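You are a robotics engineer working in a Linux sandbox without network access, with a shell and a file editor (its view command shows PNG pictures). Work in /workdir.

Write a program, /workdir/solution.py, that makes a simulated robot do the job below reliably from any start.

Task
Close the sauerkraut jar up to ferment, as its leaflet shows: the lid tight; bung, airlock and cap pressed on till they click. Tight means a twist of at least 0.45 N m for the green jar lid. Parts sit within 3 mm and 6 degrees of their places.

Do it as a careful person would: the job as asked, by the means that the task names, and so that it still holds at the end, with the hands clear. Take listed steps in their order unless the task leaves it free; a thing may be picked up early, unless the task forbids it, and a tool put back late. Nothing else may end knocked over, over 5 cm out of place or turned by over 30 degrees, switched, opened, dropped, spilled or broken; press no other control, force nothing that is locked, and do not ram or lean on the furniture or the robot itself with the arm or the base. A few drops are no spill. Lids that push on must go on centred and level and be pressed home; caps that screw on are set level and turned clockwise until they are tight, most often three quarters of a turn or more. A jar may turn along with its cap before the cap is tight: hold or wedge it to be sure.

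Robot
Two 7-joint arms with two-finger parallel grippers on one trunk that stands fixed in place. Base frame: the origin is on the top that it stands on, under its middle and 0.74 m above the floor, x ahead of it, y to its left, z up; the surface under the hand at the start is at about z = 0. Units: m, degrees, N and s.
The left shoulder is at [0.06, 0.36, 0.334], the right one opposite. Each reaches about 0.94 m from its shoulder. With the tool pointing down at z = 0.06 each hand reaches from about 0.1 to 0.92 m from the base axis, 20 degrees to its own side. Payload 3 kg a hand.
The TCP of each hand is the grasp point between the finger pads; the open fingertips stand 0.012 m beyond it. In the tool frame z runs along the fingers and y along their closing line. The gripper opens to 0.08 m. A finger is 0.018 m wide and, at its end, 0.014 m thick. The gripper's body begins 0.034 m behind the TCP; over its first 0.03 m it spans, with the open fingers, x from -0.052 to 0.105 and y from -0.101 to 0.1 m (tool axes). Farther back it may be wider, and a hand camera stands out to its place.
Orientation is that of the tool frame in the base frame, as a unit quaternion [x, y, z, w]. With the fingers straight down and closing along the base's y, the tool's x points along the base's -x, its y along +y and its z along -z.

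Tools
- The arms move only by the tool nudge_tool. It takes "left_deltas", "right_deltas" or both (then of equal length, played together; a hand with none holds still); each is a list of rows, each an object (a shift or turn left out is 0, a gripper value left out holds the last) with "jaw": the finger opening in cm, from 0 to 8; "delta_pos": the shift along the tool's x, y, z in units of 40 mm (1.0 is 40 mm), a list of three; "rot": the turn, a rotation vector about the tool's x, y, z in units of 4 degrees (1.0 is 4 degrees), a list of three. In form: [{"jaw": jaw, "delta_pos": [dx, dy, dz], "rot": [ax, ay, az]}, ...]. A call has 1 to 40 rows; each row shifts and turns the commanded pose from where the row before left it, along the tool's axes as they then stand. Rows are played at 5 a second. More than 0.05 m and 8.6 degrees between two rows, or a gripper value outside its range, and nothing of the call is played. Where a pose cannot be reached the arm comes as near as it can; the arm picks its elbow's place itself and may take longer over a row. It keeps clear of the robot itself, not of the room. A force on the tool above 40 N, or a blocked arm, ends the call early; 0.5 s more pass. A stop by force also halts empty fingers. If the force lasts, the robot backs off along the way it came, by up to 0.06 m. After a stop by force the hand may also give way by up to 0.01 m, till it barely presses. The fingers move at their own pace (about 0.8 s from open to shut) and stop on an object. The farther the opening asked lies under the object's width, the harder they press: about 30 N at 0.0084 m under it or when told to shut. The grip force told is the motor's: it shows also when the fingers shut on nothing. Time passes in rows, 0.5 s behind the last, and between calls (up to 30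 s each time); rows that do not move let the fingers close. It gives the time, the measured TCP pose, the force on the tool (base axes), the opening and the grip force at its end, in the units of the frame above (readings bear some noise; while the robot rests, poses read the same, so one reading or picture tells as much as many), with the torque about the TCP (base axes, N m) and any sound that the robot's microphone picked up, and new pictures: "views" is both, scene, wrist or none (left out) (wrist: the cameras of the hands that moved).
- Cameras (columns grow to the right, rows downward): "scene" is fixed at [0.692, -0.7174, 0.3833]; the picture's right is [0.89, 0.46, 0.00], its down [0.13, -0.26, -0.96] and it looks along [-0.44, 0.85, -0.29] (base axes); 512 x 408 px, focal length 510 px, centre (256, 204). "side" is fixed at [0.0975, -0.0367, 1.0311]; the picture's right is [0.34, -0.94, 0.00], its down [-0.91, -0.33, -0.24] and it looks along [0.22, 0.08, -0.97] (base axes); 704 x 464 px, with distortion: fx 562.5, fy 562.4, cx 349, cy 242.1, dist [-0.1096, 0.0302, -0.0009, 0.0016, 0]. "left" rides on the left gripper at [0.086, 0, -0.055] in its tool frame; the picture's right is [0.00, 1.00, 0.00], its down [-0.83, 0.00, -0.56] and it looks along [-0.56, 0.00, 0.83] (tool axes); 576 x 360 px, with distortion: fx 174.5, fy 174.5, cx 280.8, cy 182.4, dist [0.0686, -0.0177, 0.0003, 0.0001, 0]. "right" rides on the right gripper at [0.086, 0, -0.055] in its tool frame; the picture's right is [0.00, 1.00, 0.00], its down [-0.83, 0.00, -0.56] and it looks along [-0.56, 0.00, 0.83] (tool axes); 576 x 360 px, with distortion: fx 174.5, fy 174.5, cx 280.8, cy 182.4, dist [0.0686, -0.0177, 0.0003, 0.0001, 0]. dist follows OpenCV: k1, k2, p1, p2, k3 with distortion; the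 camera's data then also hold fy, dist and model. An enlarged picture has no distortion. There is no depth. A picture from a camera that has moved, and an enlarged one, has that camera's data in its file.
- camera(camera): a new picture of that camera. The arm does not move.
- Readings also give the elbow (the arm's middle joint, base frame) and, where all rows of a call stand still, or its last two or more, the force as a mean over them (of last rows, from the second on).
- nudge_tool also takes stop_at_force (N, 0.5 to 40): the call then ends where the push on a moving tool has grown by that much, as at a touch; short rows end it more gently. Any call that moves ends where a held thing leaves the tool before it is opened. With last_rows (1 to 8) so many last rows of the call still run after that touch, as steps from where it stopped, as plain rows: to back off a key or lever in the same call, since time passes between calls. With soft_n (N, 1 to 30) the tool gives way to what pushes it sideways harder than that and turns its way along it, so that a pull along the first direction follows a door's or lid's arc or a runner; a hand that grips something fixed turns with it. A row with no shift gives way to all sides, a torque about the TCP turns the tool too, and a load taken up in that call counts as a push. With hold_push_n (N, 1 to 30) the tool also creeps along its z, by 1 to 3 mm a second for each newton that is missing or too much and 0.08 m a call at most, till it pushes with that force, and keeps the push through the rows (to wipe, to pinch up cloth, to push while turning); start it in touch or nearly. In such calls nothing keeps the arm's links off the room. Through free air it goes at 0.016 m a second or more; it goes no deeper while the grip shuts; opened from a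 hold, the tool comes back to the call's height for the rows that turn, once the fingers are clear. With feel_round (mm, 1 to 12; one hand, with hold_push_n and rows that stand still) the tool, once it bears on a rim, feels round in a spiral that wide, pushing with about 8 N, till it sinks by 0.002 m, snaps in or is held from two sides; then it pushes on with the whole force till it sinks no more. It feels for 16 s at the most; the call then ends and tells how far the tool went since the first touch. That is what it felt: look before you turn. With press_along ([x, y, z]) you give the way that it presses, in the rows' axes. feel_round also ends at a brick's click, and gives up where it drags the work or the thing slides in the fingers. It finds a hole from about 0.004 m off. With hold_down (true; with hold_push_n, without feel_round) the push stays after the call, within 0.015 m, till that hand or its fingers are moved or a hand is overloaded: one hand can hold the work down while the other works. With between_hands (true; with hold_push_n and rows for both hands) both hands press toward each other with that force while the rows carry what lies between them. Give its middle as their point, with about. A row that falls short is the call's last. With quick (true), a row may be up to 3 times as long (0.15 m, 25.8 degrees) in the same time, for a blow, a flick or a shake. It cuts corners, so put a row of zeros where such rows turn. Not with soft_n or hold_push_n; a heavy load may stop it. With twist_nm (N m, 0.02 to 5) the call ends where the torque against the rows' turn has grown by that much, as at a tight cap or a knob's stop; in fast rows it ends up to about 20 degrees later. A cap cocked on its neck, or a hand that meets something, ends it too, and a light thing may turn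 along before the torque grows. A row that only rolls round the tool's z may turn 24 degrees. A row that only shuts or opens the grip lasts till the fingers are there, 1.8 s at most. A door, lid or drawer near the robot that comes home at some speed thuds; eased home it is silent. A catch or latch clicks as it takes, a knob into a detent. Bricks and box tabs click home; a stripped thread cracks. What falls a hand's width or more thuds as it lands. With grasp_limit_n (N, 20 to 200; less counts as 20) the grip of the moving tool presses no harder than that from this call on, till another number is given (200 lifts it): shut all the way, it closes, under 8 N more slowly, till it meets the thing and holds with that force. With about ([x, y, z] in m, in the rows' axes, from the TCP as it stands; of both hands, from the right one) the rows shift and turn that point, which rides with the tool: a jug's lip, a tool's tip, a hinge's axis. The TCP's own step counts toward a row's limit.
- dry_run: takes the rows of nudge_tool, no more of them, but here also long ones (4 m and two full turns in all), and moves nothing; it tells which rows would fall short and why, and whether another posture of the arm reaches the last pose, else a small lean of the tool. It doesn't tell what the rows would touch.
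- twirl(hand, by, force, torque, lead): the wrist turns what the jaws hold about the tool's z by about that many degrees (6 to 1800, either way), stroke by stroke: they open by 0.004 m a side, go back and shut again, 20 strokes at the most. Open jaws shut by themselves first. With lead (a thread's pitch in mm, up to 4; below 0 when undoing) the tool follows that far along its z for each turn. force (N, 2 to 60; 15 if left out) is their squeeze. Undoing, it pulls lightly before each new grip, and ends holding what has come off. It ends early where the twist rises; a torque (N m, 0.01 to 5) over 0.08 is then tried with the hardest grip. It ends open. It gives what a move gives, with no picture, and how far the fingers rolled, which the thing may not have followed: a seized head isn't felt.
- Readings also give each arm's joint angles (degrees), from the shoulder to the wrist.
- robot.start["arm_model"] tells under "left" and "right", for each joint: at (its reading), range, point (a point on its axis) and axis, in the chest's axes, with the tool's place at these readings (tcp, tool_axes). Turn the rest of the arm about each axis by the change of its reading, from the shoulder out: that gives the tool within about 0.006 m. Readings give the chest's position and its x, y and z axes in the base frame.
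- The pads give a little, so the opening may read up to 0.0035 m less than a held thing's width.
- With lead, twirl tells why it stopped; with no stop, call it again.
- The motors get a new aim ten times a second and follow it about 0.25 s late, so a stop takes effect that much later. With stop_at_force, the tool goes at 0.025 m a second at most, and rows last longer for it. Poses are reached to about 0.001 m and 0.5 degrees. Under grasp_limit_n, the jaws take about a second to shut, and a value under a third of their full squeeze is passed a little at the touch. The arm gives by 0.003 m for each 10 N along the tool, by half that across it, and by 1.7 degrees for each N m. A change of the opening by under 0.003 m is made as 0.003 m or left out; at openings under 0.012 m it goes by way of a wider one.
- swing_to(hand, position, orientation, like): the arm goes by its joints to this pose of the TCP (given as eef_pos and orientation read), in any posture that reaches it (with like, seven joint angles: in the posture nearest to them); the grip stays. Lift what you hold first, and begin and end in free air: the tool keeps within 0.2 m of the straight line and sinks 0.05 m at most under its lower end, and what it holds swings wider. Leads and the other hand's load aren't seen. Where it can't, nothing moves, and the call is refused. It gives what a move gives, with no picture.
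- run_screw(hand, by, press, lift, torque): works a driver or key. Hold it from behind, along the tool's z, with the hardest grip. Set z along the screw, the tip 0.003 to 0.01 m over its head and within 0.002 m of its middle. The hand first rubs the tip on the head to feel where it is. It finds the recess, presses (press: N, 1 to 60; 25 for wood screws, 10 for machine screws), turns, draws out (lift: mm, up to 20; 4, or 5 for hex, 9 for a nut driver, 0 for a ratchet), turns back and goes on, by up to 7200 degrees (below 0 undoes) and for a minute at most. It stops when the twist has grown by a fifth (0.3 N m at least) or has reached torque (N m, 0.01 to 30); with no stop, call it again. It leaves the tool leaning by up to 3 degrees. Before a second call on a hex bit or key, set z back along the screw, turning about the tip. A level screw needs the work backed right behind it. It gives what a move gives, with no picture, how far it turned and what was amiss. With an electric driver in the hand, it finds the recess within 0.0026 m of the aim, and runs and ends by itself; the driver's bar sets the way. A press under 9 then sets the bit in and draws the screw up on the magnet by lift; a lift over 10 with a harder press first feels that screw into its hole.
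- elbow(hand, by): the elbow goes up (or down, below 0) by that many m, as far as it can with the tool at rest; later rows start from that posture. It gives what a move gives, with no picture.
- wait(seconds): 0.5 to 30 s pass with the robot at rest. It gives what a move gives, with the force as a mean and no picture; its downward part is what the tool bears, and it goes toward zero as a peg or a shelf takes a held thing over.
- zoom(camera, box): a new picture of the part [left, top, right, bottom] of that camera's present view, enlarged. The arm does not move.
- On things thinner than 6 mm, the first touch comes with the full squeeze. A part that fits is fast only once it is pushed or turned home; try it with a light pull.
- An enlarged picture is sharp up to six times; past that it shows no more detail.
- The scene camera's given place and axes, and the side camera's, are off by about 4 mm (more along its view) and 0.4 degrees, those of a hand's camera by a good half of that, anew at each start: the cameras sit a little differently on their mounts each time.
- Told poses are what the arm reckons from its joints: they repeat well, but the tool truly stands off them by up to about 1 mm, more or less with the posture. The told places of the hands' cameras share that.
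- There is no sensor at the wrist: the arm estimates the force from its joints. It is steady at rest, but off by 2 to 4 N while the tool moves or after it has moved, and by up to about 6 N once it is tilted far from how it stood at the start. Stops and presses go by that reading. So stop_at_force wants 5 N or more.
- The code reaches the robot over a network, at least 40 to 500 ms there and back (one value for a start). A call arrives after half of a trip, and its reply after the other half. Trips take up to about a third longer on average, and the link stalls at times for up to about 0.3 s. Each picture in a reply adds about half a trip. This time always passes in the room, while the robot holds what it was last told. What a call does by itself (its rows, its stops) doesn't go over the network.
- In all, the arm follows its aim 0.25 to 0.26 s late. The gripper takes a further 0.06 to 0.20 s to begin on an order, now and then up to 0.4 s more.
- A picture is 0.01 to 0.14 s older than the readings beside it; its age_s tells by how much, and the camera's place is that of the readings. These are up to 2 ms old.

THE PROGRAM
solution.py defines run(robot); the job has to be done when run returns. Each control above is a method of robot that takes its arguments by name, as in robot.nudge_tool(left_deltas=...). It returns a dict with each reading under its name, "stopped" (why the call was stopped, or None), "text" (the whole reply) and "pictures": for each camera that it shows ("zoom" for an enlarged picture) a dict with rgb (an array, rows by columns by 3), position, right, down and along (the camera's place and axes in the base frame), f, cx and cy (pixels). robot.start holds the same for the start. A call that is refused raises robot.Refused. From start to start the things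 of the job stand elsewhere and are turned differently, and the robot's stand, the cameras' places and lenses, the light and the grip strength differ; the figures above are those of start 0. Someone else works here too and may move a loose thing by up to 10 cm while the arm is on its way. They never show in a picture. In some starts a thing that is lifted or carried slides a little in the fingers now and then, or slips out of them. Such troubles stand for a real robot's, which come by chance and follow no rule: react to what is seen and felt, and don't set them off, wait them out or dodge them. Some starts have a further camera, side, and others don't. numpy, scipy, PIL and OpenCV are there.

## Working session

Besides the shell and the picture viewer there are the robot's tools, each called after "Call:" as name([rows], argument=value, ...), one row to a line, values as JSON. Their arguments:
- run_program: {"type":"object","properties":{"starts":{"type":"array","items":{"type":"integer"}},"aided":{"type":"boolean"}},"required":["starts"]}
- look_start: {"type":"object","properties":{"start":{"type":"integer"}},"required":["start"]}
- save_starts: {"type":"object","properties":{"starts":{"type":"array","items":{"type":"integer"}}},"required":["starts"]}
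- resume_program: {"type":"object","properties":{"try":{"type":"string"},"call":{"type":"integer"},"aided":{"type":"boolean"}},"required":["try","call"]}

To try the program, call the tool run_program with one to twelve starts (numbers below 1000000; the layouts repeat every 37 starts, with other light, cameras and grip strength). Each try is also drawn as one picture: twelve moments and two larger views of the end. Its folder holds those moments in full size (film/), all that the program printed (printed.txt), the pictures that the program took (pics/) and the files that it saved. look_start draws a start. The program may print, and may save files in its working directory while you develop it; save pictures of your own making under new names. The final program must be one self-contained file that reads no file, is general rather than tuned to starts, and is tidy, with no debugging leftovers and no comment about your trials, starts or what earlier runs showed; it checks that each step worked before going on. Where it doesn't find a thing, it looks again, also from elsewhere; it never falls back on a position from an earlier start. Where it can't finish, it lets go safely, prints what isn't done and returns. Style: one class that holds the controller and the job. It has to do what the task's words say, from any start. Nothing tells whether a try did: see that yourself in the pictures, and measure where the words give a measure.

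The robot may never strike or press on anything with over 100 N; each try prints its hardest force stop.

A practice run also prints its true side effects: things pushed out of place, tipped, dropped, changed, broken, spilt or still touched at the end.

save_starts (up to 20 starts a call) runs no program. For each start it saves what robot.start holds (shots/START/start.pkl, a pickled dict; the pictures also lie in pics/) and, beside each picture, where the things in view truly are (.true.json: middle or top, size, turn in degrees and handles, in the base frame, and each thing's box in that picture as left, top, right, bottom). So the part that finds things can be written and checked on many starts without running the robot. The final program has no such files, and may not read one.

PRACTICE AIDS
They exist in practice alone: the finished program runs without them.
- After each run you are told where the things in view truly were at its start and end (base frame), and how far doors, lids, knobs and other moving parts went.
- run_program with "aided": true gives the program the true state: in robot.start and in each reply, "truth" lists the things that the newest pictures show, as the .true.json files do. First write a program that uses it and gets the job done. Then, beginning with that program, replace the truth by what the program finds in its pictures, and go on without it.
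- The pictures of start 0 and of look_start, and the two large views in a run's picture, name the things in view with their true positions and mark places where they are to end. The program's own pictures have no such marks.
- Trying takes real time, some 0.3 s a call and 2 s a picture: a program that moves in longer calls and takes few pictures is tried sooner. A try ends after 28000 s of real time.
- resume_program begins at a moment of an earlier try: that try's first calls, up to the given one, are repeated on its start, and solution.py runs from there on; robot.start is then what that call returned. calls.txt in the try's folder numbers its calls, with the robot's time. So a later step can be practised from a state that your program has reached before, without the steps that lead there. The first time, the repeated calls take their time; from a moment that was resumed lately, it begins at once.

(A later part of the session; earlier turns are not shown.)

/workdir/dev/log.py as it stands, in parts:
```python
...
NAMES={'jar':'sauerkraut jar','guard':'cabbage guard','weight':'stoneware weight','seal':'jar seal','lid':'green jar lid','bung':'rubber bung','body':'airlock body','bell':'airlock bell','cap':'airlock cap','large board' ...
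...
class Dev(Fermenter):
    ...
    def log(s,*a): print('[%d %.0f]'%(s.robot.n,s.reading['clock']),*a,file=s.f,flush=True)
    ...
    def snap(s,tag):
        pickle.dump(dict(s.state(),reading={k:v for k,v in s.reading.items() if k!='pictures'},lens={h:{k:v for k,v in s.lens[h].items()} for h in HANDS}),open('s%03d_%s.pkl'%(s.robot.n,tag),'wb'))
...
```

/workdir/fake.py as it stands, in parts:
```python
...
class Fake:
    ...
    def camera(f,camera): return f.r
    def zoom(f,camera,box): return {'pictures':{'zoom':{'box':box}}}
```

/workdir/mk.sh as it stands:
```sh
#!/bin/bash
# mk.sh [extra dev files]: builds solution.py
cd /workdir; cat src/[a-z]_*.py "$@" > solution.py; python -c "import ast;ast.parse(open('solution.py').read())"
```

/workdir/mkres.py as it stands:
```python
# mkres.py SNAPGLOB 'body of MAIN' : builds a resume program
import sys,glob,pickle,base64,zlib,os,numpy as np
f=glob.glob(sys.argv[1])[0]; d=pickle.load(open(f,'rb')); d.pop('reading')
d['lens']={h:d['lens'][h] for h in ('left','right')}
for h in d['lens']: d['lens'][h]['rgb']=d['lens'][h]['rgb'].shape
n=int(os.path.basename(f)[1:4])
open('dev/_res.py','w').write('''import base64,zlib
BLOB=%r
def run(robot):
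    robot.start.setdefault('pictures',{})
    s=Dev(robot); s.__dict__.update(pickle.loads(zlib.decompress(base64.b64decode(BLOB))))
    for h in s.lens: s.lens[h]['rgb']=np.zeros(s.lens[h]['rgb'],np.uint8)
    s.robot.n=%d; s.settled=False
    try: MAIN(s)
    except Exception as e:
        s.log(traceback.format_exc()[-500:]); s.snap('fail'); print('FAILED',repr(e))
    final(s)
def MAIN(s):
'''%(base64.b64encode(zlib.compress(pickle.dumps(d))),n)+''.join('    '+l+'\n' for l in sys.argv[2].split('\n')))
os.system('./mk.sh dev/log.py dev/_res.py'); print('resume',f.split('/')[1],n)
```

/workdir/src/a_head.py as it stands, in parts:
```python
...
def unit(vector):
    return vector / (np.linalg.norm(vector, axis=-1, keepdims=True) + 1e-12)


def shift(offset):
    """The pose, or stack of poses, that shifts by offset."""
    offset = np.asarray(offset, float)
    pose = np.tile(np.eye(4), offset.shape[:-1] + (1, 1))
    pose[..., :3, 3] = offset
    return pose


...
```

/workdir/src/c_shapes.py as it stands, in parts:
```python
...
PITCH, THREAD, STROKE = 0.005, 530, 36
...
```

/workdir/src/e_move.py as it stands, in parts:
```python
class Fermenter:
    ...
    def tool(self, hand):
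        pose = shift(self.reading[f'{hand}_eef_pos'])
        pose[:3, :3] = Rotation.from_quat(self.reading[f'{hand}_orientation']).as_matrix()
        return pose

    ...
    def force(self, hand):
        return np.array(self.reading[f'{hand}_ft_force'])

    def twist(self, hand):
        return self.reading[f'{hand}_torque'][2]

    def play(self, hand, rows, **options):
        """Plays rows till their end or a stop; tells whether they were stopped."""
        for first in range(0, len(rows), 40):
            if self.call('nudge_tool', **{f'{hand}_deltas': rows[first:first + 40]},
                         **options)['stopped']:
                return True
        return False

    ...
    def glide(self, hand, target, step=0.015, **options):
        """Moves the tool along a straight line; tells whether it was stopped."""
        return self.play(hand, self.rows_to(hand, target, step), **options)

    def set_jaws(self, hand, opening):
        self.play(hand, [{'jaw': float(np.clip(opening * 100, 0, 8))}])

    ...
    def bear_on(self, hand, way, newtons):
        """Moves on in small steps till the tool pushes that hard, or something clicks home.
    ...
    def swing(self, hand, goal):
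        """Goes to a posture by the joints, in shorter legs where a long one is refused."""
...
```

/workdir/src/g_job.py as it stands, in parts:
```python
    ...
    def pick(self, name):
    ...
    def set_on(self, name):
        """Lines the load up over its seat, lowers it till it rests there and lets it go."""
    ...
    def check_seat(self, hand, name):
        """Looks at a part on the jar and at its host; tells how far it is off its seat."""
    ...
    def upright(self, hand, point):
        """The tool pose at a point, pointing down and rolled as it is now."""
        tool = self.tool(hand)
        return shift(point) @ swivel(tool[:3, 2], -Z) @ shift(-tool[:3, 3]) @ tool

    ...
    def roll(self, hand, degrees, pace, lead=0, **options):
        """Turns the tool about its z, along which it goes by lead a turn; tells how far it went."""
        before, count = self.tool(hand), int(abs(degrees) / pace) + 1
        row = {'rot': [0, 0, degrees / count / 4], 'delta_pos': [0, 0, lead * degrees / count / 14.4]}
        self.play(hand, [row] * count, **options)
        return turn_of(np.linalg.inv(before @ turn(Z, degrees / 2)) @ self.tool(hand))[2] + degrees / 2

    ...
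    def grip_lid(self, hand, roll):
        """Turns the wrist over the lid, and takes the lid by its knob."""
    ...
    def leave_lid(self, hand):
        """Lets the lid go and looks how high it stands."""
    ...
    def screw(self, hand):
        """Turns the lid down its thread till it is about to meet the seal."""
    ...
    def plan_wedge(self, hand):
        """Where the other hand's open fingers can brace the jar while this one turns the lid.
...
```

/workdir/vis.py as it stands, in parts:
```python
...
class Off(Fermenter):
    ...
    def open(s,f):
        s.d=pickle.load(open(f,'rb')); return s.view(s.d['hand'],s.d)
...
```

Call:
resume_program(try="027_start0", call=189, aided=true)

```text
start 0: the program ran to its end; ended at 368 s after 88 calls; force stops 1, the hardest at 46 N; side effects: kraut lid is still touched; picture: runs/037_start0/film.png
truly, at the start (base frame, m): sauerkraut jar middle [0.292, 0.011, 0.059], turned -55.0 degrees; cabbage guard middle [0.318, 0.4, 0.023], turned 99.0 degrees; stoneware weight middle [0.263, 0.258, 0.024], turned 61.0 degrees; jar seal middle [0.472, 0.357, 0.012], turned -106.0 degrees; airlock bell middle [0.319, -0.08, 0.01], turned 173.0 degrees; green jar lid middle [0.401, 0.204, 0.028], turned -136.0 degrees; rubber bung middle [0.376, -0.142, 0.022], turned 60.0 degrees; airlock body middle [0.384, -0.282, 0.024], turned -30.0 degrees; airlock cap middle [0.292, -0.272, 0.014], turned -176.0 degrees; fermenting jar leaflet middle [0.617, -0.019, 0.133], turned -97.0 degrees; airlock board middle [0.355, -0.19, 0.017], turned -90.0 degrees
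truly, at the end (base frame, m): sauerkraut jar middle [0.294, 0.007, 0.059], turned -79.0 degrees; cabbage guard middle [0.296, 0.004, 0.097], turned 131.0 degrees; stoneware weight middle [0.296, 0.004, 0.098], turned 41.0 degrees; airlock bell middle [0.319, -0.08, 0.01], turned 173.0 degrees; green jar lid middle [0.294, 0.007, 0.123], turned -35.0 degrees; rubber bung middle [0.376, -0.142, 0.022], turned 60.0 degrees; airlock body middle [0.384, -0.282, 0.024], turned -30.0 degrees; airlock cap middle [0.292, -0.272, 0.014], turned -176.0 degrees; airlock board middle [0.355, -0.19, 0.017], turned -90.0 degrees; jar parts board middle [0.346, 0.247, 0.005], turned -95.0 degrees; fermenting jar leaflet middle [0.617, -0.019, 0.133], turned -97.0 degrees
```

```bash
cd /workdir && ./lg 037 1400 | grep -v " v[0-9]"
```

```text
/workdir/runs/037_start0
[190 269] !! GUARD [ 3. -2.]
[193 271] * off seat lid [ 0.  -0.8  0.3]
[220 302] -63/68 T0.04 F[-4  5 26] | -63/52 T-0.10 F[-2  3 24] | -63/51 T-0.01 F[-4  4 27] | -63/50 T0.09 F[-4  4 26] | -63/49 T-0.12 F[-5  5 28] | -63/48 T-0.11 F[-4  4 26] | -63/47 T-0.04 F[-2  4 24] | -63/46 T-0.12 F[-6  7 29] | -63/45 T0.07 F[-1  3 20] | -63/44 T-0.34 F[-5  5 26] | -63/43 T-0.26 F[-5  6 25] | -63/42 T0.02 F[-1  4 21] | -63/41 T-0.07 F[ 2  2 16] | -63/40 T0.03 F[ 2  3 18] | -64/40 T-0.06 F[ 0  5 23] | -64/39 T-0.05 F[ 2  4 20] | -64/38 T0.17 F[ 1  3 18] | -64/36 T-0.10 F[ 2  2 20] [292.8  10.4 139. ]
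[221 305] -64/36 T-0.10 F[ 2  2 20] | -64/56 T-0.21 F[-5  4 28] [292.7  10.2 139.3]
[227 310] * off seat lid [ 0.1 -1.1  0.4]
[244 332]     left {} stopped in row 1  hand): the force on the tool passed its limit a F [-2.6  0.6  3.6] T [0.04, -0.07, 0.11] at [294.6   9.3 139.5]
[244 332] -64/56 T-0.03 F[-4 10 31] | -65/46 T-0.15 F[-4  6 27] | -65/45 T0.29 F[-2  3 18] | -66/45 T0.30 F[-1 -3 13] | -67/45 T0.15 F[-6  2 25] | -68/45 T0.57 F[-2 -2 18] | -68/44 T0.42 F[-4 -2 17] | -69/44 T0.55 F[-2 -3 17] | -70/44 T0.43 F[-5  1 23] | -71/44 T0.11 F[-3  1  4] [294.6   9.3 139.5]
[245 335] -71/44 T0.11 F[-3  1  4] | -53/44 T-0.18 F[ 1 -1  0] [294.6   9.1 139.3]
[251 340] * off seat lid [ 0.1 -1.6  0.3]
[276 367] -53/45 T0.18 F[-5  7 26] | -63/44 T0.48 F[-2 -2 18] | -64/44 T0.25 F[-2 -2 18] | -65/44 T0.51 F[ 0 -3 16] | -66/44 T0.25 F[-1 -1 18] | -67/44 T0.23 F[-2 -1 18] | -68/44 T0.41 F[-1 -1 18] | -69/44 T0.28 F[-2 -1 18] | -70/44 T0.41 F[-4  1 19] | -71/44 T0.29 F[-2  2 20] | -73/45 T0.15 F[-3 -1 19] | -73/44 T0.47 F[-5  1 19] | -74/44 T0.35 F[-4  2 20] | -76/45 T0.11 F[-2  0 20] | -76/44 T0.26 F[-5  2 20] | -77/44 T0.07 F[-1 -1 18] | -78/44 T0.44 F[ 0 -1 17] | -79/44 T0.46 F[-1  0 17] [293.8   7.  139.3]
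[277 367] FINAL guard [ 2 -3 97] t0 weight [ 2 -3 98] t0 lid [  0   0 123] t0 bung [  82 -149   22] t0 body [  90 -289   24] t101 bell [ 25 -87  10] t89 cap [  -2 -279   14] t21
```

```bash
cd /workdir && cat > /tmp/m.txt <<'E'
hand,other='left','right'
def st():
    T=s.robot.truth
    return '%d/%d T%.1f F%d,%d,%d'%(T[NAMES['jar']]['yaw'],(T[NAMES['lid']]['yaw']-T[NAMES['jar']]['yaw'])%360,s.twist(hand),*np.round(s.force(hand)))
s.check_seat(hand,'lid')
s.roll(hand, -235.7, 20)
knob = s.poses['lid'][:3, 3] + 0.0345 * Z
s.glide(hand, s.upright(hand, knob + 0.02 * Z)); s.set_jaws(hand,0.056)
s.glide(hand, s.upright(hand, knob), 0.004, stop_at_force=7)
s.set_jaws(hand, 0)
s.bear_on(hand, -Z, 26)
L=[st()]
s.roll(hand,16,2); L.append(st())
for i in range(30):
    s.play(hand,[{'rot':[0,0,0.25]}]*2); L.append(st())
    if s.reading['stopped']: break
s.log(' | '.join(L),s.tool(hand)[:3,3]*1000)
s.log(s.robot.truth[NAMES['lid']],s.robot.truth[NAMES['seal']],s.reading['text'])
s.leave_lid(hand)
E
python mkres.py 'runs/027_start0/s189_x.pkl' "$(cat /tmp/m.txt)"
```

```text
resume 027_start0 189
```

Call:
resume_program(try="027_start0", call=189, aided=true)

```text
start 0: the program ran to its end; ended at 297 s after 23 calls; force stops 1, the hardest at 50 N; side effects: kraut lid is still touched; picture: runs/038_start0/film.png
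truly, at the start (base frame, m): sauerkraut jar middle [0.292, 0.011, 0.059], turned -55.0 degrees; cabbage guard middle [0.318, 0.4, 0.023], turned 99.0 degrees; stoneware weight middle [0.263, 0.258, 0.024], turned 61.0 degrees; jar seal middle [0.472, 0.357, 0.012], turned -106.0 degrees; airlock bell middle [0.319, -0.08, 0.01], turned 173.0 degrees; green jar lid middle [0.401, 0.204, 0.028], turned -136.0 degrees; rubber bung middle [0.376, -0.142, 0.022], turned 60.0 degrees; airlock body middle [0.384, -0.282, 0.024], turned -30.0 degrees; airlock cap middle [0.292, -0.272, 0.014], turned -176.0 degrees; fermenting jar leaflet middle [0.617, -0.019, 0.133], turned -97.0 degrees; airlock board middle [0.355, -0.19, 0.017], turned -90.0 degrees
truly, at the end (base frame, m): sauerkraut jar middle [0.294, 0.01, 0.059], turned -65.0 degrees; cabbage guard middle [0.296, 0.008, 0.097], turned 146.0 degrees; stoneware weight middle [0.297, 0.008, 0.098], turned 56.0 degrees; airlock bell middle [0.319, -0.08, 0.01], turned 173.0 degrees; green jar lid middle [0.294, 0.01, 0.123], turned -21.0 degrees; rubber bung middle [0.376, -0.142, 0.022], turned 60.0 degrees; airlock body middle [0.384, -0.282, 0.024], turned -30.0 degrees; airlock cap middle [0.292, -0.272, 0.014], turned -176.0 degrees; airlock board middle [0.355, -0.19, 0.017], turned -90.0 degrees; jar parts board middle [0.346, 0.247, 0.005], turned -95.0 degrees; fermenting jar leaflet middle [0.617, -0.019, 0.133], turned -97.0 degrees
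FAILED KeyError('jar seal')
```

```bash
cd /workdir && ./lg 038 1400 | grep -v " v[0-9]"
```

```text
/workdir/runs/038_start0
[190 269] !! GUARD [ 3. -2.]
[193 271] * off seat lid [ 0.  -0.8  0.3]
[211 296]     left {} stopped in row 2  hand): the force on the tool passed its limit a F [ 1.8 -0.7  0.7] T [0.23, -0.09, -0.24] at [294.1   9.9 139.3]
[211 296] -63/68 T0.0 F-2,2,28 | -63/52 T0.1 F-2,2,27 | -63/50 T0.1 F-3,3,29 | -63/49 T0.1 F-2,2,30 | -63/46 T0.1 F-3,3,30 | -63/45 T0.4 F-3,3,30 | -64/45 T0.9 F-4,3,30 | -65/44 T-0.2 F2,-1,1 [294.1   9.9 139.3]
[211 296] Traceback (most recent call last):
  File "solution.py", line 1410, in run
    try: MAIN(s)
         ~~~~^^^
  File "solution.py", line 1432, in MAIN
    s.log(s.robot.truth[NAMES['lid']],s.robot.truth[NAMES['seal']],s.reading['text'])
                                      ~~~~~~~~~~~~~^^^^^^^^^^^^^^^
KeyError: 'jar seal'

[212 296] FINAL guard [ 2 -2 97] t0 weight [ 3 -2 98] t0 lid [  0   0 123] t0 bung [  82 -152   22] t0 body [  90 -292   24] t101 bell [ 25 -90  10] t89 cap [  -2 -282   14] t21
```

```bash
cd /workdir && ls start0 start0/pics shots/0 shots/0/pics; python - <<'E'
import json,glob
for f in sorted(glob.glob('shots/0/pics/*.true.json'))[:1]+sorted(glob.glob('start0/pics/*side*.json')):
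    d=json.load(open(f)); print(f, json.dumps(d)[:2500])
E
```

```text
shots/0:
pics
start.pkl

shots/0/pics:
000_left.json
000_left.png
000_left.true.json
000_right.json
000_right.png
000_right.true.json
000_scene.json
000_scene.png
000_scene.true.json
000_side.json
000_side.png
000_side.true.json

start0:
pics

start0/pics:
000_left.json
000_left.png
000_right.json
000_right.png
000_scene.json
000_scene.png
000_side.json
000_side.png
shots/0/pics/000_left.true.json {"time_s": 0.0, "things": [{"name": "sauerkraut jar", "centre": [0.292, 0.011, 0.059], "size": [0.108, 0.108, 0.118], "yaw": -55.0, "tilt": 0, "foot_top_z": [0.0, 0.118]}, {"name": "cabbage guard", "centre": [0.318, 0.4, 0.023], "size": [0.078, 0.078, 0.035], "yaw": 99.0, "tilt": 8, "foot_top_z": [-0.001, 0.047]}, {"name": "stoneware weight", "centre": [0.263, 0.258, 0.024], "size": [0.068, 0.068, 0.029], "yaw": 61.0, "tilt": 0, "foot_top_z": [0.009, 0.038]}, {"name": "jar seal", "centre": [0.472, 0.357, 0.012], "size": [0.092, 0.092, 0.012], "yaw": -106.0, "tilt": 9, "foot_top_z": [-0.003, 0.027], "box": [379, -16, 424, 0]}, {"name": "airlock bell", "centre": [0.319, -0.08, 0.01], "size": [0.021, 0.021, 0.035], "yaw": 173.0, "tilt": 89, "foot_top_z": [-0.004, 0.024]}, {"name": "green jar lid", "centre": [0.401, 0.204, 0.028], "size": [0.101, 0.101, 0.037], "yaw": -136.0, "tilt": 0, "foot_top_z": [0.009, 0.046]}, {"name": "rubber bung", "centre": [0.376, -0.142, 0.022], "size": [0.026, 0.026, 0.025], "yaw": 60.0, "tilt": 0, "foot_top_z": [0.009, 0.034]}, {"name": "airlock body", "centre": [0.384, -0.282, 0.024], "size": [0.036, 0.036, 0.075], "yaw": -30.0, "tilt": 101, "foot_top_z": [-0.004, 0.053]}, {"name": "airlock cap", "centre": [0.292, -0.272, 0.014], "size": [0.042, 0.042, 0.013], "yaw": -176.0, "tilt":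 21, "foot_top_z": [-0.002, 0.029]}, {"name": "fermenting jar leaflet", "centre": [0.617, -0.019, 0.133], "size": [0.42, 0.193, 0.265], "yaw": -97.0, "tilt": 0, "foot_top_z": [0.0, 0.265], "box": [-34, -15, 298, 180]}, {"name": "airlock board", "centre": [0.355, -0.19, 0.017], "size": [0.16, 0.16, 0.033], "yaw": -90.0, "tilt": 0, "foot_top_z": [0.0, 0.033]}]}
start0/pics/000_side.json {"position": [0.0975, -0.0367, 1.0311], "right": [0.3431, -0.9393, 0.0], "down": [-0.9129, -0.3334, -0.2354], "along": [0.2211, 0.0808, -0.9719], "f": 562.5, "cx": 349.0, "cy": 242.1, "fy": 562.4, "dist": [-0.1096, 0.0302, -0.0009, 0.0016, 0], "model": "radial", "age_s": 0.07}
```

View /workdir/start0/pics/000_side.png

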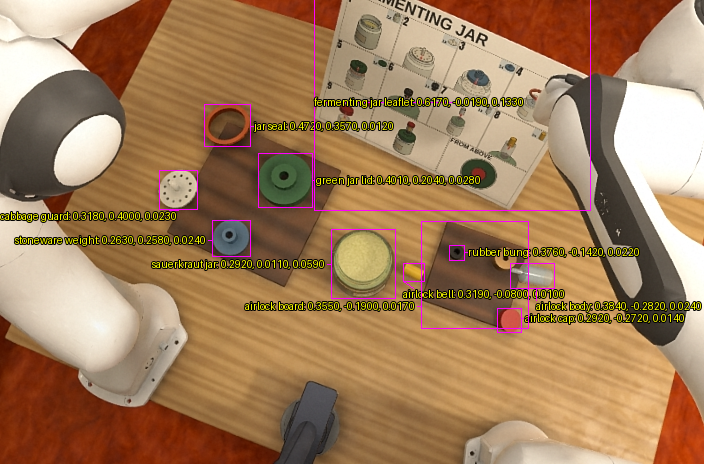

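```bash
cd /workdir && cat > /tmp/m.txt <<'E'
hand='left'
def st():
    T=s.robot.truth
    return '%d/%d T%.1f F%d'%(T[NAMES['jar']]['yaw'],(T[NAMES['lid']]['yaw']-T[NAMES['jar']]['yaw'])%360,s.twist(hand),s.force(hand)[2])
s.pick('lid'); hand=s.load.hand; s.set_on('lid'); s.check_seat(hand,'lid'); s.log(st())
s.thread_left=520; s.screw(hand); s.log(st()); s.snap('screwed')
for push in (20,):
    s.grip_lid(hand,-100)
    s.bear_on(hand, -Z, push)
    L=[st()]; n=0
    for i in range(45):
        s.play(hand,[{'rot':[0,0,0.25],'delta_pos':[0,0,0.00035]}]*2); L.append(st()); n+=s.twist(hand)>0.35
        if s.reading['stopped'] or n>3: break
    s.log(' | '.join(L),s.tool(hand)[:3,3]*1000)
    s.leave_lid(hand)
E
ls runs/027_start0/s*; python mkres.py 'runs/027_start0/s0*add_guard.pkl' "$(cat /tmp/m.txt)"
```

```text
runs/027_start0/s031_add_guard.pkl
runs/027_start0/s036_take_guard.pkl
runs/027_start0/s068_add_weight.pkl
runs/027_start0/s072_take_weight.pkl
runs/027_start0/s097_add_seal.pkl
runs/027_start0/s102_take_seal.pkl
runs/027_start0/s140_add_lid.pkl
runs/027_start0/s143_take_lid.pkl
runs/027_start0/s165_x.pkl
runs/027_start0/s189_x.pkl
runs/027_start0/s254_add_lid.pkl
runs/027_start0/s257_take_lid.pkl
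runs/027_start0/s291_fail.pkl
runs/027_start0/solution.py
runs/027_start0/swings.txt
resume 027_start0 31
```

Call:
resume_program(try="027_start0", call=31, aided=true)

```text
start 0: the program ran to its end; ended at 124 s after 66 calls; force stops 1, the hardest at 40 N; side effects: none; picture: runs/039_start0/film.png
truly, at the start (base frame, m): sauerkraut jar middle [0.292, 0.011, 0.059], turned -55.0 degrees; cabbage guard middle [0.318, 0.4, 0.023], turned 99.0 degrees; stoneware weight middle [0.263, 0.258, 0.024], turned 61.0 degrees; jar seal middle [0.472, 0.357, 0.012], turned -106.0 degrees; airlock bell middle [0.319, -0.08, 0.01], turned 173.0 degrees; green jar lid middle [0.401, 0.204, 0.028], turned -136.0 degrees; rubber bung middle [0.376, -0.142, 0.022], turned 60.0 degrees; airlock body middle [0.384, -0.282, 0.024], turned -30.0 degrees; airlock cap middle [0.292, -0.272, 0.014], turned -176.0 degrees; fermenting jar leaflet middle [0.617, -0.019, 0.133], turned -97.0 degrees; airlock board middle [0.355, -0.19, 0.017], turned -90.0 degrees
truly, at the end (base frame, m): sauerkraut jar middle [0.294, 0.008, 0.059], turned -60.0 degrees; cabbage guard middle [0.318, 0.4, 0.023], turned 99.0 degrees; stoneware weight middle [0.263, 0.258, 0.024], turned 61.0 degrees; jar seal middle [0.472, 0.357, 0.012], turned -106.0 degrees; airlock bell middle [0.319, -0.08, 0.01], turned 173.0 degrees; green jar lid middle [0.294, 0.008, 0.124], turned 31.0 degrees; rubber bung middle [0.376, -0.142, 0.022], turned 60.0 degrees; airlock body middle [0.384, -0.282, 0.024], turned -30.0 degrees; airlock cap middle [0.292, -0.272, 0.014], turned -176.0 degrees; airlock board middle [0.355, -0.19, 0.017], turned -90.0 degrees; jar parts board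 middle [0.346, 0.247, 0.005], turned -95.0 degrees; fermenting jar leaflet middle [0.617, -0.019, 0.133], turned -97.0 degrees
```

```bash
cd /workdir && ./lg 039 1400 | grep -v " v[0-9]"
```

```text
/workdir/runs/039_start0
[34 35] take lid left tcp [ 0.  -0.  34.4] tilt 0 open 0.0592 [ 40.2  -1.2 -15.9 160.8  -1.2  20.4 -26. ]
[41 47] * closed at 0.0474 30.4
[42 48] held 0.0474 29.8
[46 52]   in hand moved [0.6 0.4 0.3] [-0.1  0.1  0. ]
[50 58]     left {'stop_at_force': 6} stopped in row 7  F F [-0.1 -0.3  1.5] T [0.01, -0.01, -0.11] at [292.3  10.3 146.9]
[50 58] * set on 7.1
[57 64] * off seat lid [0.  6.9 0.1]
[57 64] -55/250 T-0.2 F0
[63 80] * screw 219 [-0.3  0.5  4.1] 0.1434
[69 85] * off seat lid [0.1 2.9 0.3]
[75 101] * screw 0 [1.9 0.6 2.9] 0.1413
[81 105] * off seat lid [0.2 0.3 0.3]
[81 105] -57/92 T-0.2 F0
[90 118]     left {} stopped in row 2  hand): the force on the tool passed its limit a F [ 0.1 -2.5  1.5] T [-0.13, 0.04, -0.25] at [293.9   8.8 139.7]
[90 118] -57/92 T-0.0 F22 | -57/91 T0.1 F15 | -59/91 T-0.3 F31 | -60/91 T-0.2 F1 [293.9   8.8 139.7]
[96 123] * off seat lid [ 0.2 -0.8  0.1]
[97 123] FINAL guard [ 24 392  23] t8 weight [-31 250  24] t0 seal [178 349  12] t9 lid [  0   0 124] t0 bung [  82 -150   22] t0 body [  90 -290   24] t101 bell [ 25 -88  10] t89 cap [  -2 -280   14] t21
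```

```bash
cd /workdir && cat > /tmp/m.txt <<'E'
hand='left'
def st():
    T=s.robot.truth
    return '%d/%d T%.1f F%d'%(T[NAMES['jar']]['yaw'],(T[NAMES['lid']]['yaw']-T[NAMES['jar']]['yaw'])%360,s.twist(hand),s.force(hand)[2])
s.check_seat(hand,'lid')
for push in (10,):
    s.grip_lid(hand,-100)
    s.bear_on(hand, -Z, push)
    L=[st()]; n=0
    for i in range(30):
        s.play(hand,[{'rot':[0,0,0.25],'delta_pos':[0,0,0.00035]}]*3); L.append(st())
        if s.reading['stopped'] or n>3: break
    s.log(' | '.join(L),s.tool(hand)[:3,3]*1000)
    s.leave_lid(hand)
E
python mkres.py 'runs/039_start0/s*screwed.pkl' "$(cat /tmp/m.txt)"
```

```text
resume 039_start0 81
```

Call:
resume_program(try="039_start0", call=81, aided=true)

```text
start 0: the program ran to its end; ended at 163 s after 48 calls; force stops 0; side effects: none; picture: runs/040_start0/film.png
truly, at the start (base frame, m): sauerkraut jar middle [0.292, 0.011, 0.059], turned -55.0 degrees; cabbage guard middle [0.318, 0.4, 0.023], turned 99.0 degrees; stoneware weight middle [0.263, 0.258, 0.024], turned 61.0 degrees; jar seal middle [0.472, 0.357, 0.012], turned -106.0 degrees; airlock bell middle [0.319, -0.08, 0.01], turned 173.0 degrees; green jar lid middle [0.401, 0.204, 0.028], turned -136.0 degrees; rubber bung middle [0.376, -0.142, 0.022], turned 60.0 degrees; airlock body middle [0.384, -0.282, 0.024], turned -30.0 degrees; airlock cap middle [0.292, -0.272, 0.014], turned -176.0 degrees; fermenting jar leaflet middle [0.617, -0.019, 0.133], turned -97.0 degrees; airlock board middle [0.355, -0.19, 0.017], turned -90.0 degrees
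truly, at the end (base frame, m): sauerkraut jar middle [0.293, 0.007, 0.059], turned -130.0 degrees; cabbage guard middle [0.318, 0.4, 0.023], turned 99.0 degrees; stoneware weight middle [0.263, 0.258, 0.024], turned 61.0 degrees; jar seal middle [0.472, 0.357, 0.012], turned -106.0 degrees; airlock bell middle [0.319, -0.08, 0.01], turned 173.0 degrees; green jar lid middle [0.293, 0.007, 0.124], turned -46.0 degrees; rubber bung middle [0.376, -0.142, 0.022], turned 60.0 degrees; airlock body middle [0.384, -0.282, 0.024], turned -30.0 degrees; airlock cap middle [0.292, -0.272, 0.014], turned -176.0 degrees; airlock board middle [0.355, -0.19, 0.017], turned -90.0 degrees; jar parts board middle [0.346, 0.247, 0.005], turned -95.0 degrees; fermenting jar leaflet middle [0.617, -0.019, 0.133], turned -97.0 degrees
```

```bash
cd /workdir && ./lg 040 1400 | grep -v " v[0-9]"; wc -l runs/039_start0/calls.txt
```

```text
/workdir/runs/040_start0
[85 108] * off seat lid [0.1 0.2 0.3]
[122 156] -74/112 T-0.1 F17 | -74/109 T-0.2 F11 | -74/106 T-0.1 F12 | -74/104 T-0.2 F11 | -74/101 T-0.1 F15 | -74/98 T0.0 F13 | -74/95 T0.1 F12 | -75/93 T0.1 F16 | -75/91 T0.1 F12 | -75/89 T0.1 F8 | -77/89 T-0.0 F6 | -79/88 T0.2 F5 | -82/88 T-0.2 F6 | -84/88 T0.1 F10 | -87/88 T0.0 F6 | -90/88 T0.0 F10 | -92/87 T0.1 F11 | -95/87 T0.2 F7 | -98/87 T-0.1 F8 | -100/86 T-0.1 F5 | -103/86 T0.0 F10 | -106/86 T0.1 F9 | -108/86 T-0.0 F9 | -111/86 T0.1 F10 | -114/86 T-0.1 F10 | -117/86 T0.1 F8 | -119/85 T0.2 F9 | -122/85 T-0.2 F6 | -124/84 T0.1 F8 | -127/84 T0.1 F5 | -130/84 T-0.0 F12 [292.3   7.1 139.4]
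[128 162] * off seat lid [ 0.  -0.6  0.3]
[129 162] FINAL guard [ 25 393  23] t8 weight [-30 251  24] t0 seal [179 350  12] t9 lid [  0   0 124] t0 bung [  83 -149   22] t0 body [  91 -289   24] t101 bell [ 26 -87  10] t89 cap [  -1 -279   14] t21
97 runs/039_start0/calls.txt
```

```bash
cd /workdir && cat > /tmp/m.txt <<'E'
hand,other='left','right'
def st():
    T=s.robot.truth
    return '%d/%d T%.1f F%d,%d,%d W%d,%d,%d'%(T[NAMES['jar']]['yaw'],(T[NAMES['lid']]['yaw']-T[NAMES['jar']]['yaw'])%360,s.twist(hand),*np.round(s.force(hand)),*np.round(s.force(other)@np.array([-toward,np.cross(Z,toward),Z]).T))
s.check_seat(hand,'lid')
roll, brace, joints = s.plan_wedge(hand); s.log(brace[:3,0],brace[:3,2])
toward = unit(brace[:3, 2] * [1, 1, 0])
s.roll(hand, roll+15, 20)
knob = s.poses['lid'][:3, 3] + 0.038 * Z
s.glide(hand, s.upright(hand, knob + 0.02 * Z)); s.set_jaws(hand,0.056)
s.glide(hand, s.upright(hand, knob), 0.004, stop_at_force=7)
s.set_jaws(hand, 0)
s.swing(other, joints)
s.glide(other, shift(toward * 0.015) @ brace, 0.002, stop_at_force=6); L=[st()]
s.bear_on(hand, -Z, 20); L.append(st())
s.bear_on(other, toward, 11); L.append(st())
s.robot.camera(camera='right'); s.robot.zoom(camera='scene',box=[100,100,400,340]);
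for w in [-3]*8+[3]*8+[2]*20:
    s.play(hand,[{'rot':[0,0,w/8]}]*2); L.append(st())
    if s.reading['stopped']: break
s.log(' | '.join(L),s.tool(hand)[:3,3]*1000)
E
python mkres.py 'runs/027_start0/s189_x.pkl' "$(cat /tmp/m.txt)"
```

```text
resume 027_start0 189
```

Call:
resume_program(try="027_start0", call=189, aided=true)

```text
start 0: the program ran to its end; ended at 340 s after 59 calls; force stops 0; side effects: kraut jar is still touched; kraut lid is still touched; picture: runs/041_start0/film.png
truly, at the start (base frame, m): sauerkraut jar middle [0.292, 0.011, 0.059], turned -55.0 degrees; cabbage guard middle [0.318, 0.4, 0.023], turned 99.0 degrees; stoneware weight middle [0.263, 0.258, 0.024], turned 61.0 degrees; jar seal middle [0.472, 0.357, 0.012], turned -106.0 degrees; airlock bell middle [0.319, -0.08, 0.01], turned 173.0 degrees; green jar lid middle [0.401, 0.204, 0.028], turned -136.0 degrees; rubber bung middle [0.376, -0.142, 0.022], turned 60.0 degrees; airlock body middle [0.384, -0.282, 0.024], turned -30.0 degrees; airlock cap middle [0.292, -0.272, 0.014], turned -176.0 degrees; fermenting jar leaflet middle [0.617, -0.019, 0.133], turned -97.0 degrees; airlock board middle [0.355, -0.19, 0.017], turned -90.0 degrees
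truly, at the end (base frame, m): sauerkraut jar middle [0.29, 0.013, 0.059], turned -71.0 degrees; cabbage guard middle [0.292, 0.01, 0.097], turned 140.0 degrees; stoneware weight middle [0.293, 0.01, 0.098], turned 50.0 degrees; jar seal middle [0.291, 0.012, 0.117], turned -126.0 degrees; airlock bell middle [0.319, -0.08, 0.01], turned 173.0 degrees; green jar lid middle [0.29, 0.013, 0.124], turned -21.0 degrees; rubber bung middle [0.376, -0.142, 0.022], turned 60.0 degrees; airlock body middle [0.384, -0.282, 0.024], turned -30.0 degrees; airlock cap middle [0.292, -0.272, 0.014], turned -176.0 degrees; airlock board middle [0.355, -0.19, 0.017], turned -90.0 degrees; jar parts board middle [0.346, 0.247, 0.005], turned -95.0 degrees; fermenting jar leaflet middle [0.617, -0.019, 0.133], turned -97.0 degrees
```

```bash
cd /workdir && ./lg 041 1800 | grep -v " v[0-9]"; ls runs/041_start0/pics | grep png; python - <<'E'
from PIL import Image
import glob
f=sorted(glob.glob('/workdir/runs/041_start0/pics/*right.png'))[-1]; g=[x for x in sorted(glob.glob('/workdir/runs/041_start0/pics/*zoom.png'))][-1]
a,b=Image.open(f),Image.open(g); m=Image.new('RGB',(a.width+b.width,max(a.height,b.height))); m.paste(a,(0,0)); m.paste(b,(a.width,0)); m.save('/workdir/m.png')
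E
```

```text
/workdir/runs/041_start0
[190 269] !! GUARD [ 3. -2.]
[193 271] * off seat lid [ 0.  -0.8  0.3]
[193 271] [ 0.5 -0.3 -0.8] [-0.7  0.4 -0.6]
[202 293]     right {'stop_at_force': 6} stopped in row 19  F F [ 0.3 -1.   2.7] T [0.11, -0.31, 0.27] at [335.9 -13.4  76.6]
[247 340] -63/69 T0.0 F-2,1,0 W1,1,3 | -63/69 T-0.0 F-2,3,19 W1,1,2 | -63/69 T-0.1 F-2,3,19 W10,1,1 | -63/71 T-0.3 F-2,3,19 W10,1,1 | -63/74 T-0.3 F-3,3,21 W10,1,1 | -63/77 T-0.2 F-2,3,17 W10,1,1 | -63/80 T-0.2 F-2,2,15 W10,1,2 | -63/83 T-0.1 F-5,0,16 W10,1,1 | -63/86 T-0.3 F-4,0,16 W10,1,1 | -63/89 T-0.1 F-4,1,19 W10,1,2 | -63/92 T-0.1 F-3,0,15 W10,1,1 | -63/90 T0.0 F-3,0,16 W10,1,2 | -63/87 T0.0 F-4,0,16 W10,1,2 | -63/84 T-0.0 F-2,2,15 W10,1,2 | -63/81 T-0.1 F-4,1,16 W10,1,2 | -63/78 T-0.0 F-3,0,16 W10,1,2 | -63/75 T-0.1 F-4,1,16 W10,1,2 | -63/72 T0.1 F-5,1,16 W9,1,2 | -63/69 T0.2 F-4,1,17 W9,1,2 | -63/68 T0.4 F-4,1,17 W9,1,2 | -63/67 T0.3 F-4,1,16 W9,1,1 | -63/65 T0.3 F-4,1,14 W9,1,2 | -63/63 T0.6 F-2,2,14 W9,2,2 | -63/62 T0.2 F-4,0,13 W9,2,2 | -63/60 T-0.1 F-3,2,14 W9,1,2 | -63/57 T-0.0 F-3,1,14 W9,2,2 | -63/56 T0.0 F-4,1,14 W9,2,2 | -63/53 T0.0 F-4,1,14 W9,2,2 | -63/52 T0.0 F-4,2,14 W9,2,2 | -63/49 T-0.1 F-4,2,13 W9,2,3 | -63/49 T0.2 F-4,1,13 W9,2,3 | -64/50 T0.3 F-4,2,13 W8,1,3 | -64/49 T0.3 F-4,1,13 W7,1,3 | -65/50 T0.4 F-3,-1,12 W6,1,3 | -65/50 T-0.1 F-2,-3,11 W7,1,4 | -66/50 T0.4 F-4,-3,13 W5,0,2 | -67/50 T0.4 F-5,-3,16 W4,-2,2 | -68/49 T0.4 F-8,0,16 W5,-2,2 | -71/50 T-0.0 F-3,-6,12 W5,-2,2 [291.9   8.9 142.2]
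[248 340] FINAL guard [ 2 -3 97] t0 weight [ 3 -3 98] t0 seal [  1  -1 117] t0 lid [  0   0 124] t0 bung [  86 -155   22] t0 body [  94 -295   24] t101 bell [ 29 -93  10] t89 cap [   2 -285   14] t21
224_zoom.png
227_zoom.png
228_zoom.png
247_right.png
248_zoom.png
287_scene.png
```

View /workdir/m.png

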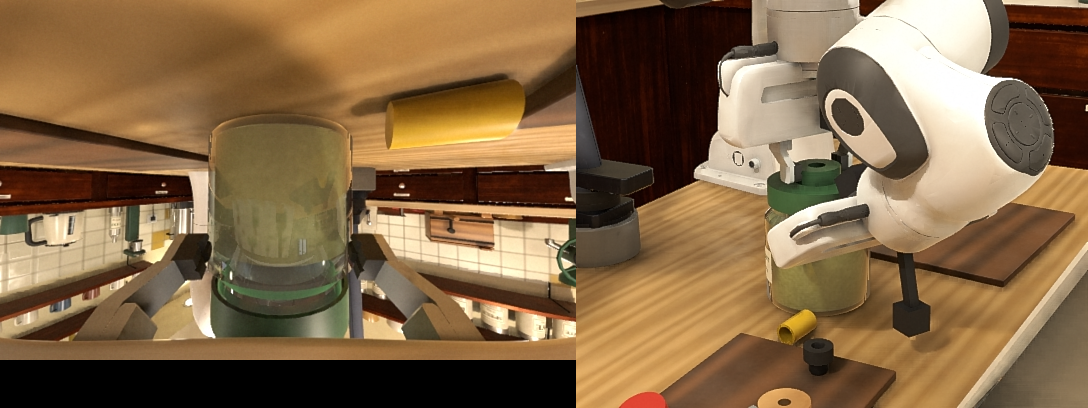

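```bash
cd /workdir && cat > /tmp/m.txt <<'E'
hand,other='left','right'
def rel(): T=s.robot.truth; return (T[NAMES['lid']]['yaw']-T[NAMES['jar']]['yaw']+90)%360-90
def st():
    T=s.robot.truth
    return '%d/%d T%.1f F%d,%d,%d'%(T[NAMES['jar']]['yaw'],rel(),s.twist(hand),*np.round(s.force(hand)))
def mv(v): s.play(hand,[{'delta_pos':(np.array(v)/1000@s.tool(hand)[:3,:3]/0.08).tolist()}]*2)
s.check_seat(hand,'lid')
s.roll(hand, -150, 20)
knob = s.poses['lid'][:3, 3] + 0.039 * Z
s.glide(hand, s.upright(hand, knob + 0.02 * Z)); s.set_jaws(hand,0.056)
s.glide(hand, s.upright(hand, knob), 0.004, stop_at_force=7)
s.set_jaws(hand, 0)
s.bear_on(hand, -Z, 18)
s.roll(hand,14,2,PITCH)
for off in ((-1,1,0),(1,-1,0),(1,1,0),(-1,-1,0),(0,0,0)):
    mv(off); L=[st()]; j0=s.robot.truth[NAMES['jar']]['yaw']
    for i in range(25):
        s.play(hand,[{'rot':[0,0,0.25],'delta_pos':[0,0,0.00035]}]*2); L.append(st())
        if s.reading['stopped'] or j0-s.robot.truth[NAMES['jar']]['yaw']>2: break
    s.log(off,' | '.join(L),s.tool(hand)[:3,3]*1000)
    s.roll(hand,-7,2,PITCH); mv(-np.array(off)); s.bear_on(hand, -Z, 18)
E
python mkres.py 'runs/027_start0/s189_x.pkl' "$(cat /tmp/m.txt)"
```

```text
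resume 027_start0 189
```

Call:
resume_program(try="027_start0", call=189, aided=true)

```text
start 0: the program ran to its end; ended at 333 s after 57 calls; force stops 1, the hardest at 50 N; side effects: kraut lid is still touched; picture: runs/042_start0/film.png
truly, at the start (base frame, m): sauerkraut jar middle [0.292, 0.011, 0.059], turned -55.0 degrees; cabbage guard middle [0.318, 0.4, 0.023], turned 99.0 degrees; stoneware weight middle [0.263, 0.258, 0.024], turned 61.0 degrees; jar seal middle [0.472, 0.357, 0.012], turned -106.0 degrees; airlock bell middle [0.319, -0.08, 0.01], turned 173.0 degrees; green jar lid middle [0.401, 0.204, 0.028], turned -136.0 degrees; rubber bung middle [0.376, -0.142, 0.022], turned 60.0 degrees; airlock body middle [0.384, -0.282, 0.024], turned -30.0 degrees; airlock cap middle [0.292, -0.272, 0.014], turned -176.0 degrees; fermenting jar leaflet middle [0.617, -0.019, 0.133], turned -97.0 degrees; airlock board middle [0.355, -0.19, 0.017], turned -90.0 degrees
truly, at the end (base frame, m): sauerkraut jar middle [0.295, 0.005, 0.059], turned -78.0 degrees; cabbage guard middle [0.297, 0.002, 0.098], turned 133.0 degrees; stoneware weight middle [0.298, 0.002, 0.099], turned 43.0 degrees; airlock bell middle [0.319, -0.08, 0.01], turned 173.0 degrees; green jar lid middle [0.295, 0.005, 0.124], turned -26.0 degrees; rubber bung middle [0.376, -0.142, 0.022], turned 60.0 degrees; airlock body middle [0.384, -0.282, 0.024], turned -30.0 degrees; airlock cap middle [0.292, -0.272, 0.014], turned -176.0 degrees; airlock board middle [0.355, -0.19, 0.017], turned -90.0 degrees; jar parts board middle [0.346, 0.247, 0.005], turned -95.0 degrees; fermenting jar leaflet middle [0.617, -0.019, 0.133], turned -97.0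 degrees
```

```bash
cd /workdir && ./lg 042 1800 | grep -v " v[0-9]"
```

```text
/workdir/runs/042_start0
[190 269] !! GUARD [ 3. -2.]
[193 271] * off seat lid [ 0.  -0.8  0.3]
[209 293] (-1, 1, 0) -66/58 T-0.1 F3,1,14 | -66/56 T0.1 F5,-2,11 | -67/55 T-0.0 F4,-3,10 | -67/53 T-0.1 F1,0,14 | -67/51 T-0.1 F0,0,14 | -67/49 T0.0 F1,0,13 | -67/48 T0.2 F1,-1,13 | -67/46 T0.4 F0,-1,13 | -69/46 T0.3 F-4,2,16 [294.3   8.4 144. ]
[216 301] (1, -1, 0) -68/51 T-0.2 F-8,12,26 | -70/52 T-0.1 F-7,13,27 | -70/50 T-0.2 F-2,10,23 | -70/48 T0.2 F-1,7,15 | -71/47 T0.2 F1,3,12 [296.4   7.6 143.6]
[226 312] (1, 1, 0) -71/53 T-0.3 F-3,4,24 | -71/52 T-0.2 F-5,6,27 | -71/50 T-0.1 F-5,7,27 | -71/48 T0.2 F-6,6,26 | -71/47 T0.3 F-5,4,25 | -72/46 T0.6 F-2,1,21 | -74/46 T0.5 F0,0,21 [297.2   7.  143. ]
[234 321] (-1, -1, 0) -73/51 T-0.1 F6,6,21 | -73/49 T-0.1 F6,4,18 | -74/48 T0.1 F6,-1,16 | -75/47 T0.0 F3,0,17 | -75/46 T0.4 F0,-1,18 | -79/47 T-0.1 F-1,-5,12 [293.6   5.3 142.3]
[237 324]     left {} stopped in row 2  hand): the force on the tool passed its limit a F [-2.   3.4  2.6] T [-0.17, -0.12, -0.14] at [295.2   6.2 142.5]
[242 329] (0, 0, 0) -76/51 T-0.1 F-3,4,6 | -77/50 T-0.2 F0,1,0 | -77/48 T-0.1 F0,0,1 | -78/47 T-0.2 F0,1,1 | -80/47 T0.1 F-1,0,2 [295.    6.2 142.3]
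[246 333] FINAL guard [ 2 -3 98] t0 weight [ 3 -3 99] t0 lid [  0   0 124] t0 bung [  81 -147   22] t0 body [  89 -287   24] t101 bell [ 24 -85  10] t89 cap [  -3 -277   14] t21
```

```bash
cd /workdir && cat > /tmp/m.txt <<'E'
hand,other='left','right'
def rel(): T=s.robot.truth; return (T[NAMES['lid']]['yaw']-T[NAMES['jar']]['yaw'])%360
def st():
    T=s.robot.truth
    return '%d/%d T%.1f F%d,%d,%d'%(T[NAMES['jar']]['yaw'],rel(),s.twist(hand),*np.round(s.force(hand)))
co=s.carry_over
def carry_over(g,r):
    co(g,r); s.robot.camera(camera='left'); s.roll(hand,(rel()-16+11)%22.5-11,6); s.log(st())
s.carry_over=carry_over
s.pick('lid'); s.set_on('lid'); s.check_seat(hand,'lid'); s.log(st()); r0=rel()
s.thread_left=505; s.screw(hand); s.log(st()); s.snap('screwed')
s.roll(hand, -100, 20)
knob = s.poses['lid'][:3, 3] + 0.039 * Z
s.glide(hand, s.upright(hand, knob + 0.02 * Z)); s.set_jaws(hand,0.056)
s.glide(hand, s.upright(hand, knob), 0.004, stop_at_force=7)
s.set_jaws(hand, 0)
s.bear_on(hand, -Z, 20)
L=[st()]; n=0
for i in range(40):
    s.play(hand,[{'rot':[0,0,0.25],'delta_pos':[0,0,0.00035]}]*2); L.append(st()); n+=s.twist(hand)>0.35
    if s.reading['stopped'] or n>3: break
s.log('bottom expected',(r0-540)%360,' | '.join(L),s.tool(hand)[:3,3]*1000)
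E
python mkres.py 'runs/027_start0/s140_add_lid.pkl' "$(cat /tmp/m.txt)"; grep -c refused runs/027_start0/log.txt; grep -n "refused\|=== add" runs/027_start0/log.txt | cut -c1-60; sed -n 138,141p runs/027_start0/calls.txt
```

```text
resume 027_start0 140
1
20:[31 27] === add guard
26:[47 58] * refused [  13.6   12.4  -38.1  150.8 -146.   -2
36:[68 85] === add weight
51:[97 134] === add seal
70:[140 193] === add lid
101:[254 382] === add lid
138 192.9 s zoom
139 193.3 s zoom
140 195.8 s swing_to
141 197.0 s wait
```

Call:
resume_program(try="027_start0", call=139, aided=true)

```text
start 0: the program ran to its end; ended at 325 s after 101 calls; force stops 0; side effects: kraut lid is still touched; picture: runs/043_start0/film.png
truly, at the start (base frame, m): sauerkraut jar middle [0.292, 0.011, 0.059], turned -55.0 degrees; cabbage guard middle [0.318, 0.4, 0.023], turned 99.0 degrees; stoneware weight middle [0.263, 0.258, 0.024], turned 61.0 degrees; jar seal middle [0.472, 0.357, 0.012], turned -106.0 degrees; airlock bell middle [0.319, -0.08, 0.01], turned 173.0 degrees; green jar lid middle [0.401, 0.204, 0.028], turned -136.0 degrees; rubber bung middle [0.376, -0.142, 0.022], turned 60.0 degrees; airlock body middle [0.384, -0.282, 0.024], turned -30.0 degrees; airlock cap middle [0.292, -0.272, 0.014], turned -176.0 degrees; fermenting jar leaflet middle [0.617, -0.019, 0.133], turned -97.0 degrees; airlock board middle [0.355, -0.19, 0.017], turned -90.0 degrees
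truly, at the end (base frame, m): sauerkraut jar middle [0.294, 0.01, 0.059], turned -82.0 degrees; cabbage guard middle [0.294, 0.008, 0.097], turned 128.0 degrees; stoneware weight middle [0.295, 0.008, 0.098], turned 38.0 degrees; jar seal middle [0.294, 0.011, 0.117], turned -135.0 degrees; airlock bell middle [0.319, -0.08, 0.01], turned 173.0 degrees; green jar lid middle [0.294, 0.01, 0.124], turned -2.0 degrees; rubber bung middle [0.376, -0.142, 0.022], turned 60.0 degrees; airlock body middle [0.384, -0.282, 0.024], turned -30.0 degrees; airlock cap middle [0.292, -0.272, 0.014], turned -176.0 degrees; airlock board middle [0.355, -0.19, 0.017], turned -90.0 degrees; jar parts board middle [0.346, 0.247, 0.005], turned -95.0 degrees; fermenting jar leaflet middle [0.617, -0.019, 0.133], turned -97.0 degrees
```

```bash
cd /workdir && ./lg 043 1800 | grep -v " v[0-9]"
```

```text
/workdir/runs/043_start0
[143 197] take lid left tcp [-0.   0.  34.4] tilt 0 open 0.0592 [ 48.1  -1.3 -23.8 160.9  -1.5  20.1 -62. ]
[150 210] * closed at 0.0467 30.3
[151 212] held 0.0467 30.1
[155 216] -55/263 T-0.2 F0,0,-1
[157 217]   in hand moved [ 0.2 -0.  -0.6] [-0.1  0.   0. ]
[161 223]     left {'stop_at_force': 6} stopped in row 10  F F [-0.5 -0.1  0.6] T [-0.03, -0.2, -0.04] at [291.9  10.5 146.9]
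[161 223] * set on 7.7
[168 229] * off seat lid [0.1 6.4 0.3]
[168 229] -55/264 T-0.2 F1,0,1
[174 245] * screw 205 [ 0.  -0.9  0.4] 0.1437
[180 250] * off seat lid [0.1 2.5 0.1]
[186 259] !! GUARD [ 1. -2.]
[186 265] * screw 0 [-0.6  0.7  3.9] 0.1414
[192 270] * off seat lid [0.1 0.1 0.4]
[192 270] -57/123 T-0.2 F0,0,0
[240 324] bottom expected 84.0 -57/123 T-0.1 F-4,4,19 | -57/121 T0.2 F-4,4,19 | -57/119 T0.1 F-4,4,19 | -57/117 T0.1 F-4,4,20 | -57/115 T0.0 F-4,3,19 | -57/113 T0.1 F-4,4,21 | -57/111 T-0.1 F-4,3,20 | -57/109 T0.1 F-5,3,20 | -57/107 T0.1 F-5,3,19 | -57/105 T0.2 F-5,4,19 | -57/103 T-0.0 F-4,4,19 | -57/102 T0.1 F-3,2,15 | -57/99 T0.2 F-4,3,16 | -57/98 T0.0 F-3,3,15 | -57/95 T0.0 F-3,3,16 | -57/93 T0.0 F-3,3,17 | -57/92 T0.0 F-2,2,16 | -57/90 T0.0 F-3,2,16 | -57/88 T-0.1 F-3,3,17 | -57/86 T-0.1 F-3,2,16 | -57/84 T0.0 F-3,3,16 | -57/82 T0.0 F-3,4,17 | -57/81 T0.1 F-3,3,15 | -57/81 T0.2 F0,3,12 | -57/81 T0.0 F-1,3,11 | -57/81 T0.1 F1,1,9 | -57/81 T0.0 F-1,0,10 | -58/80 T0.3 F-1,-1,9 | -60/80 T0.2 F1,0,10 | -61/80 T0.3 F-2,0,10 | -64/81 T0.1 F0,-3,7 | -65/80 T0.2 F-2,0,9 | -67/80 T0.3 F-2,-1,8 | -69/80 T0.2 F-1,-1,8 | -71/80 T0.2 F-1,-3,8 | -73/80 T0.4 F-1,0,9 | -75/80 T0.1 F-1,-1,9 | -77/80 T0.1 F-2,-1,9 | -78/80 T0.2 F-1,-1,9 | -81/80 T0.2 F-1,0,9 | -82/80 T0.3 F0,0,9 [293.5  10.2 142.3]
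[241 324] FINAL guard [ 0 -2 97] t0 weight [ 1 -2 98] t0 seal [  0   1 117] t0 lid [  0   0 124] t0 bung [  82 -152   22] t0 body [  90 -292   24] t101 bell [ 25 -90  10] t89 cap [  -2 -282   14] t21
```

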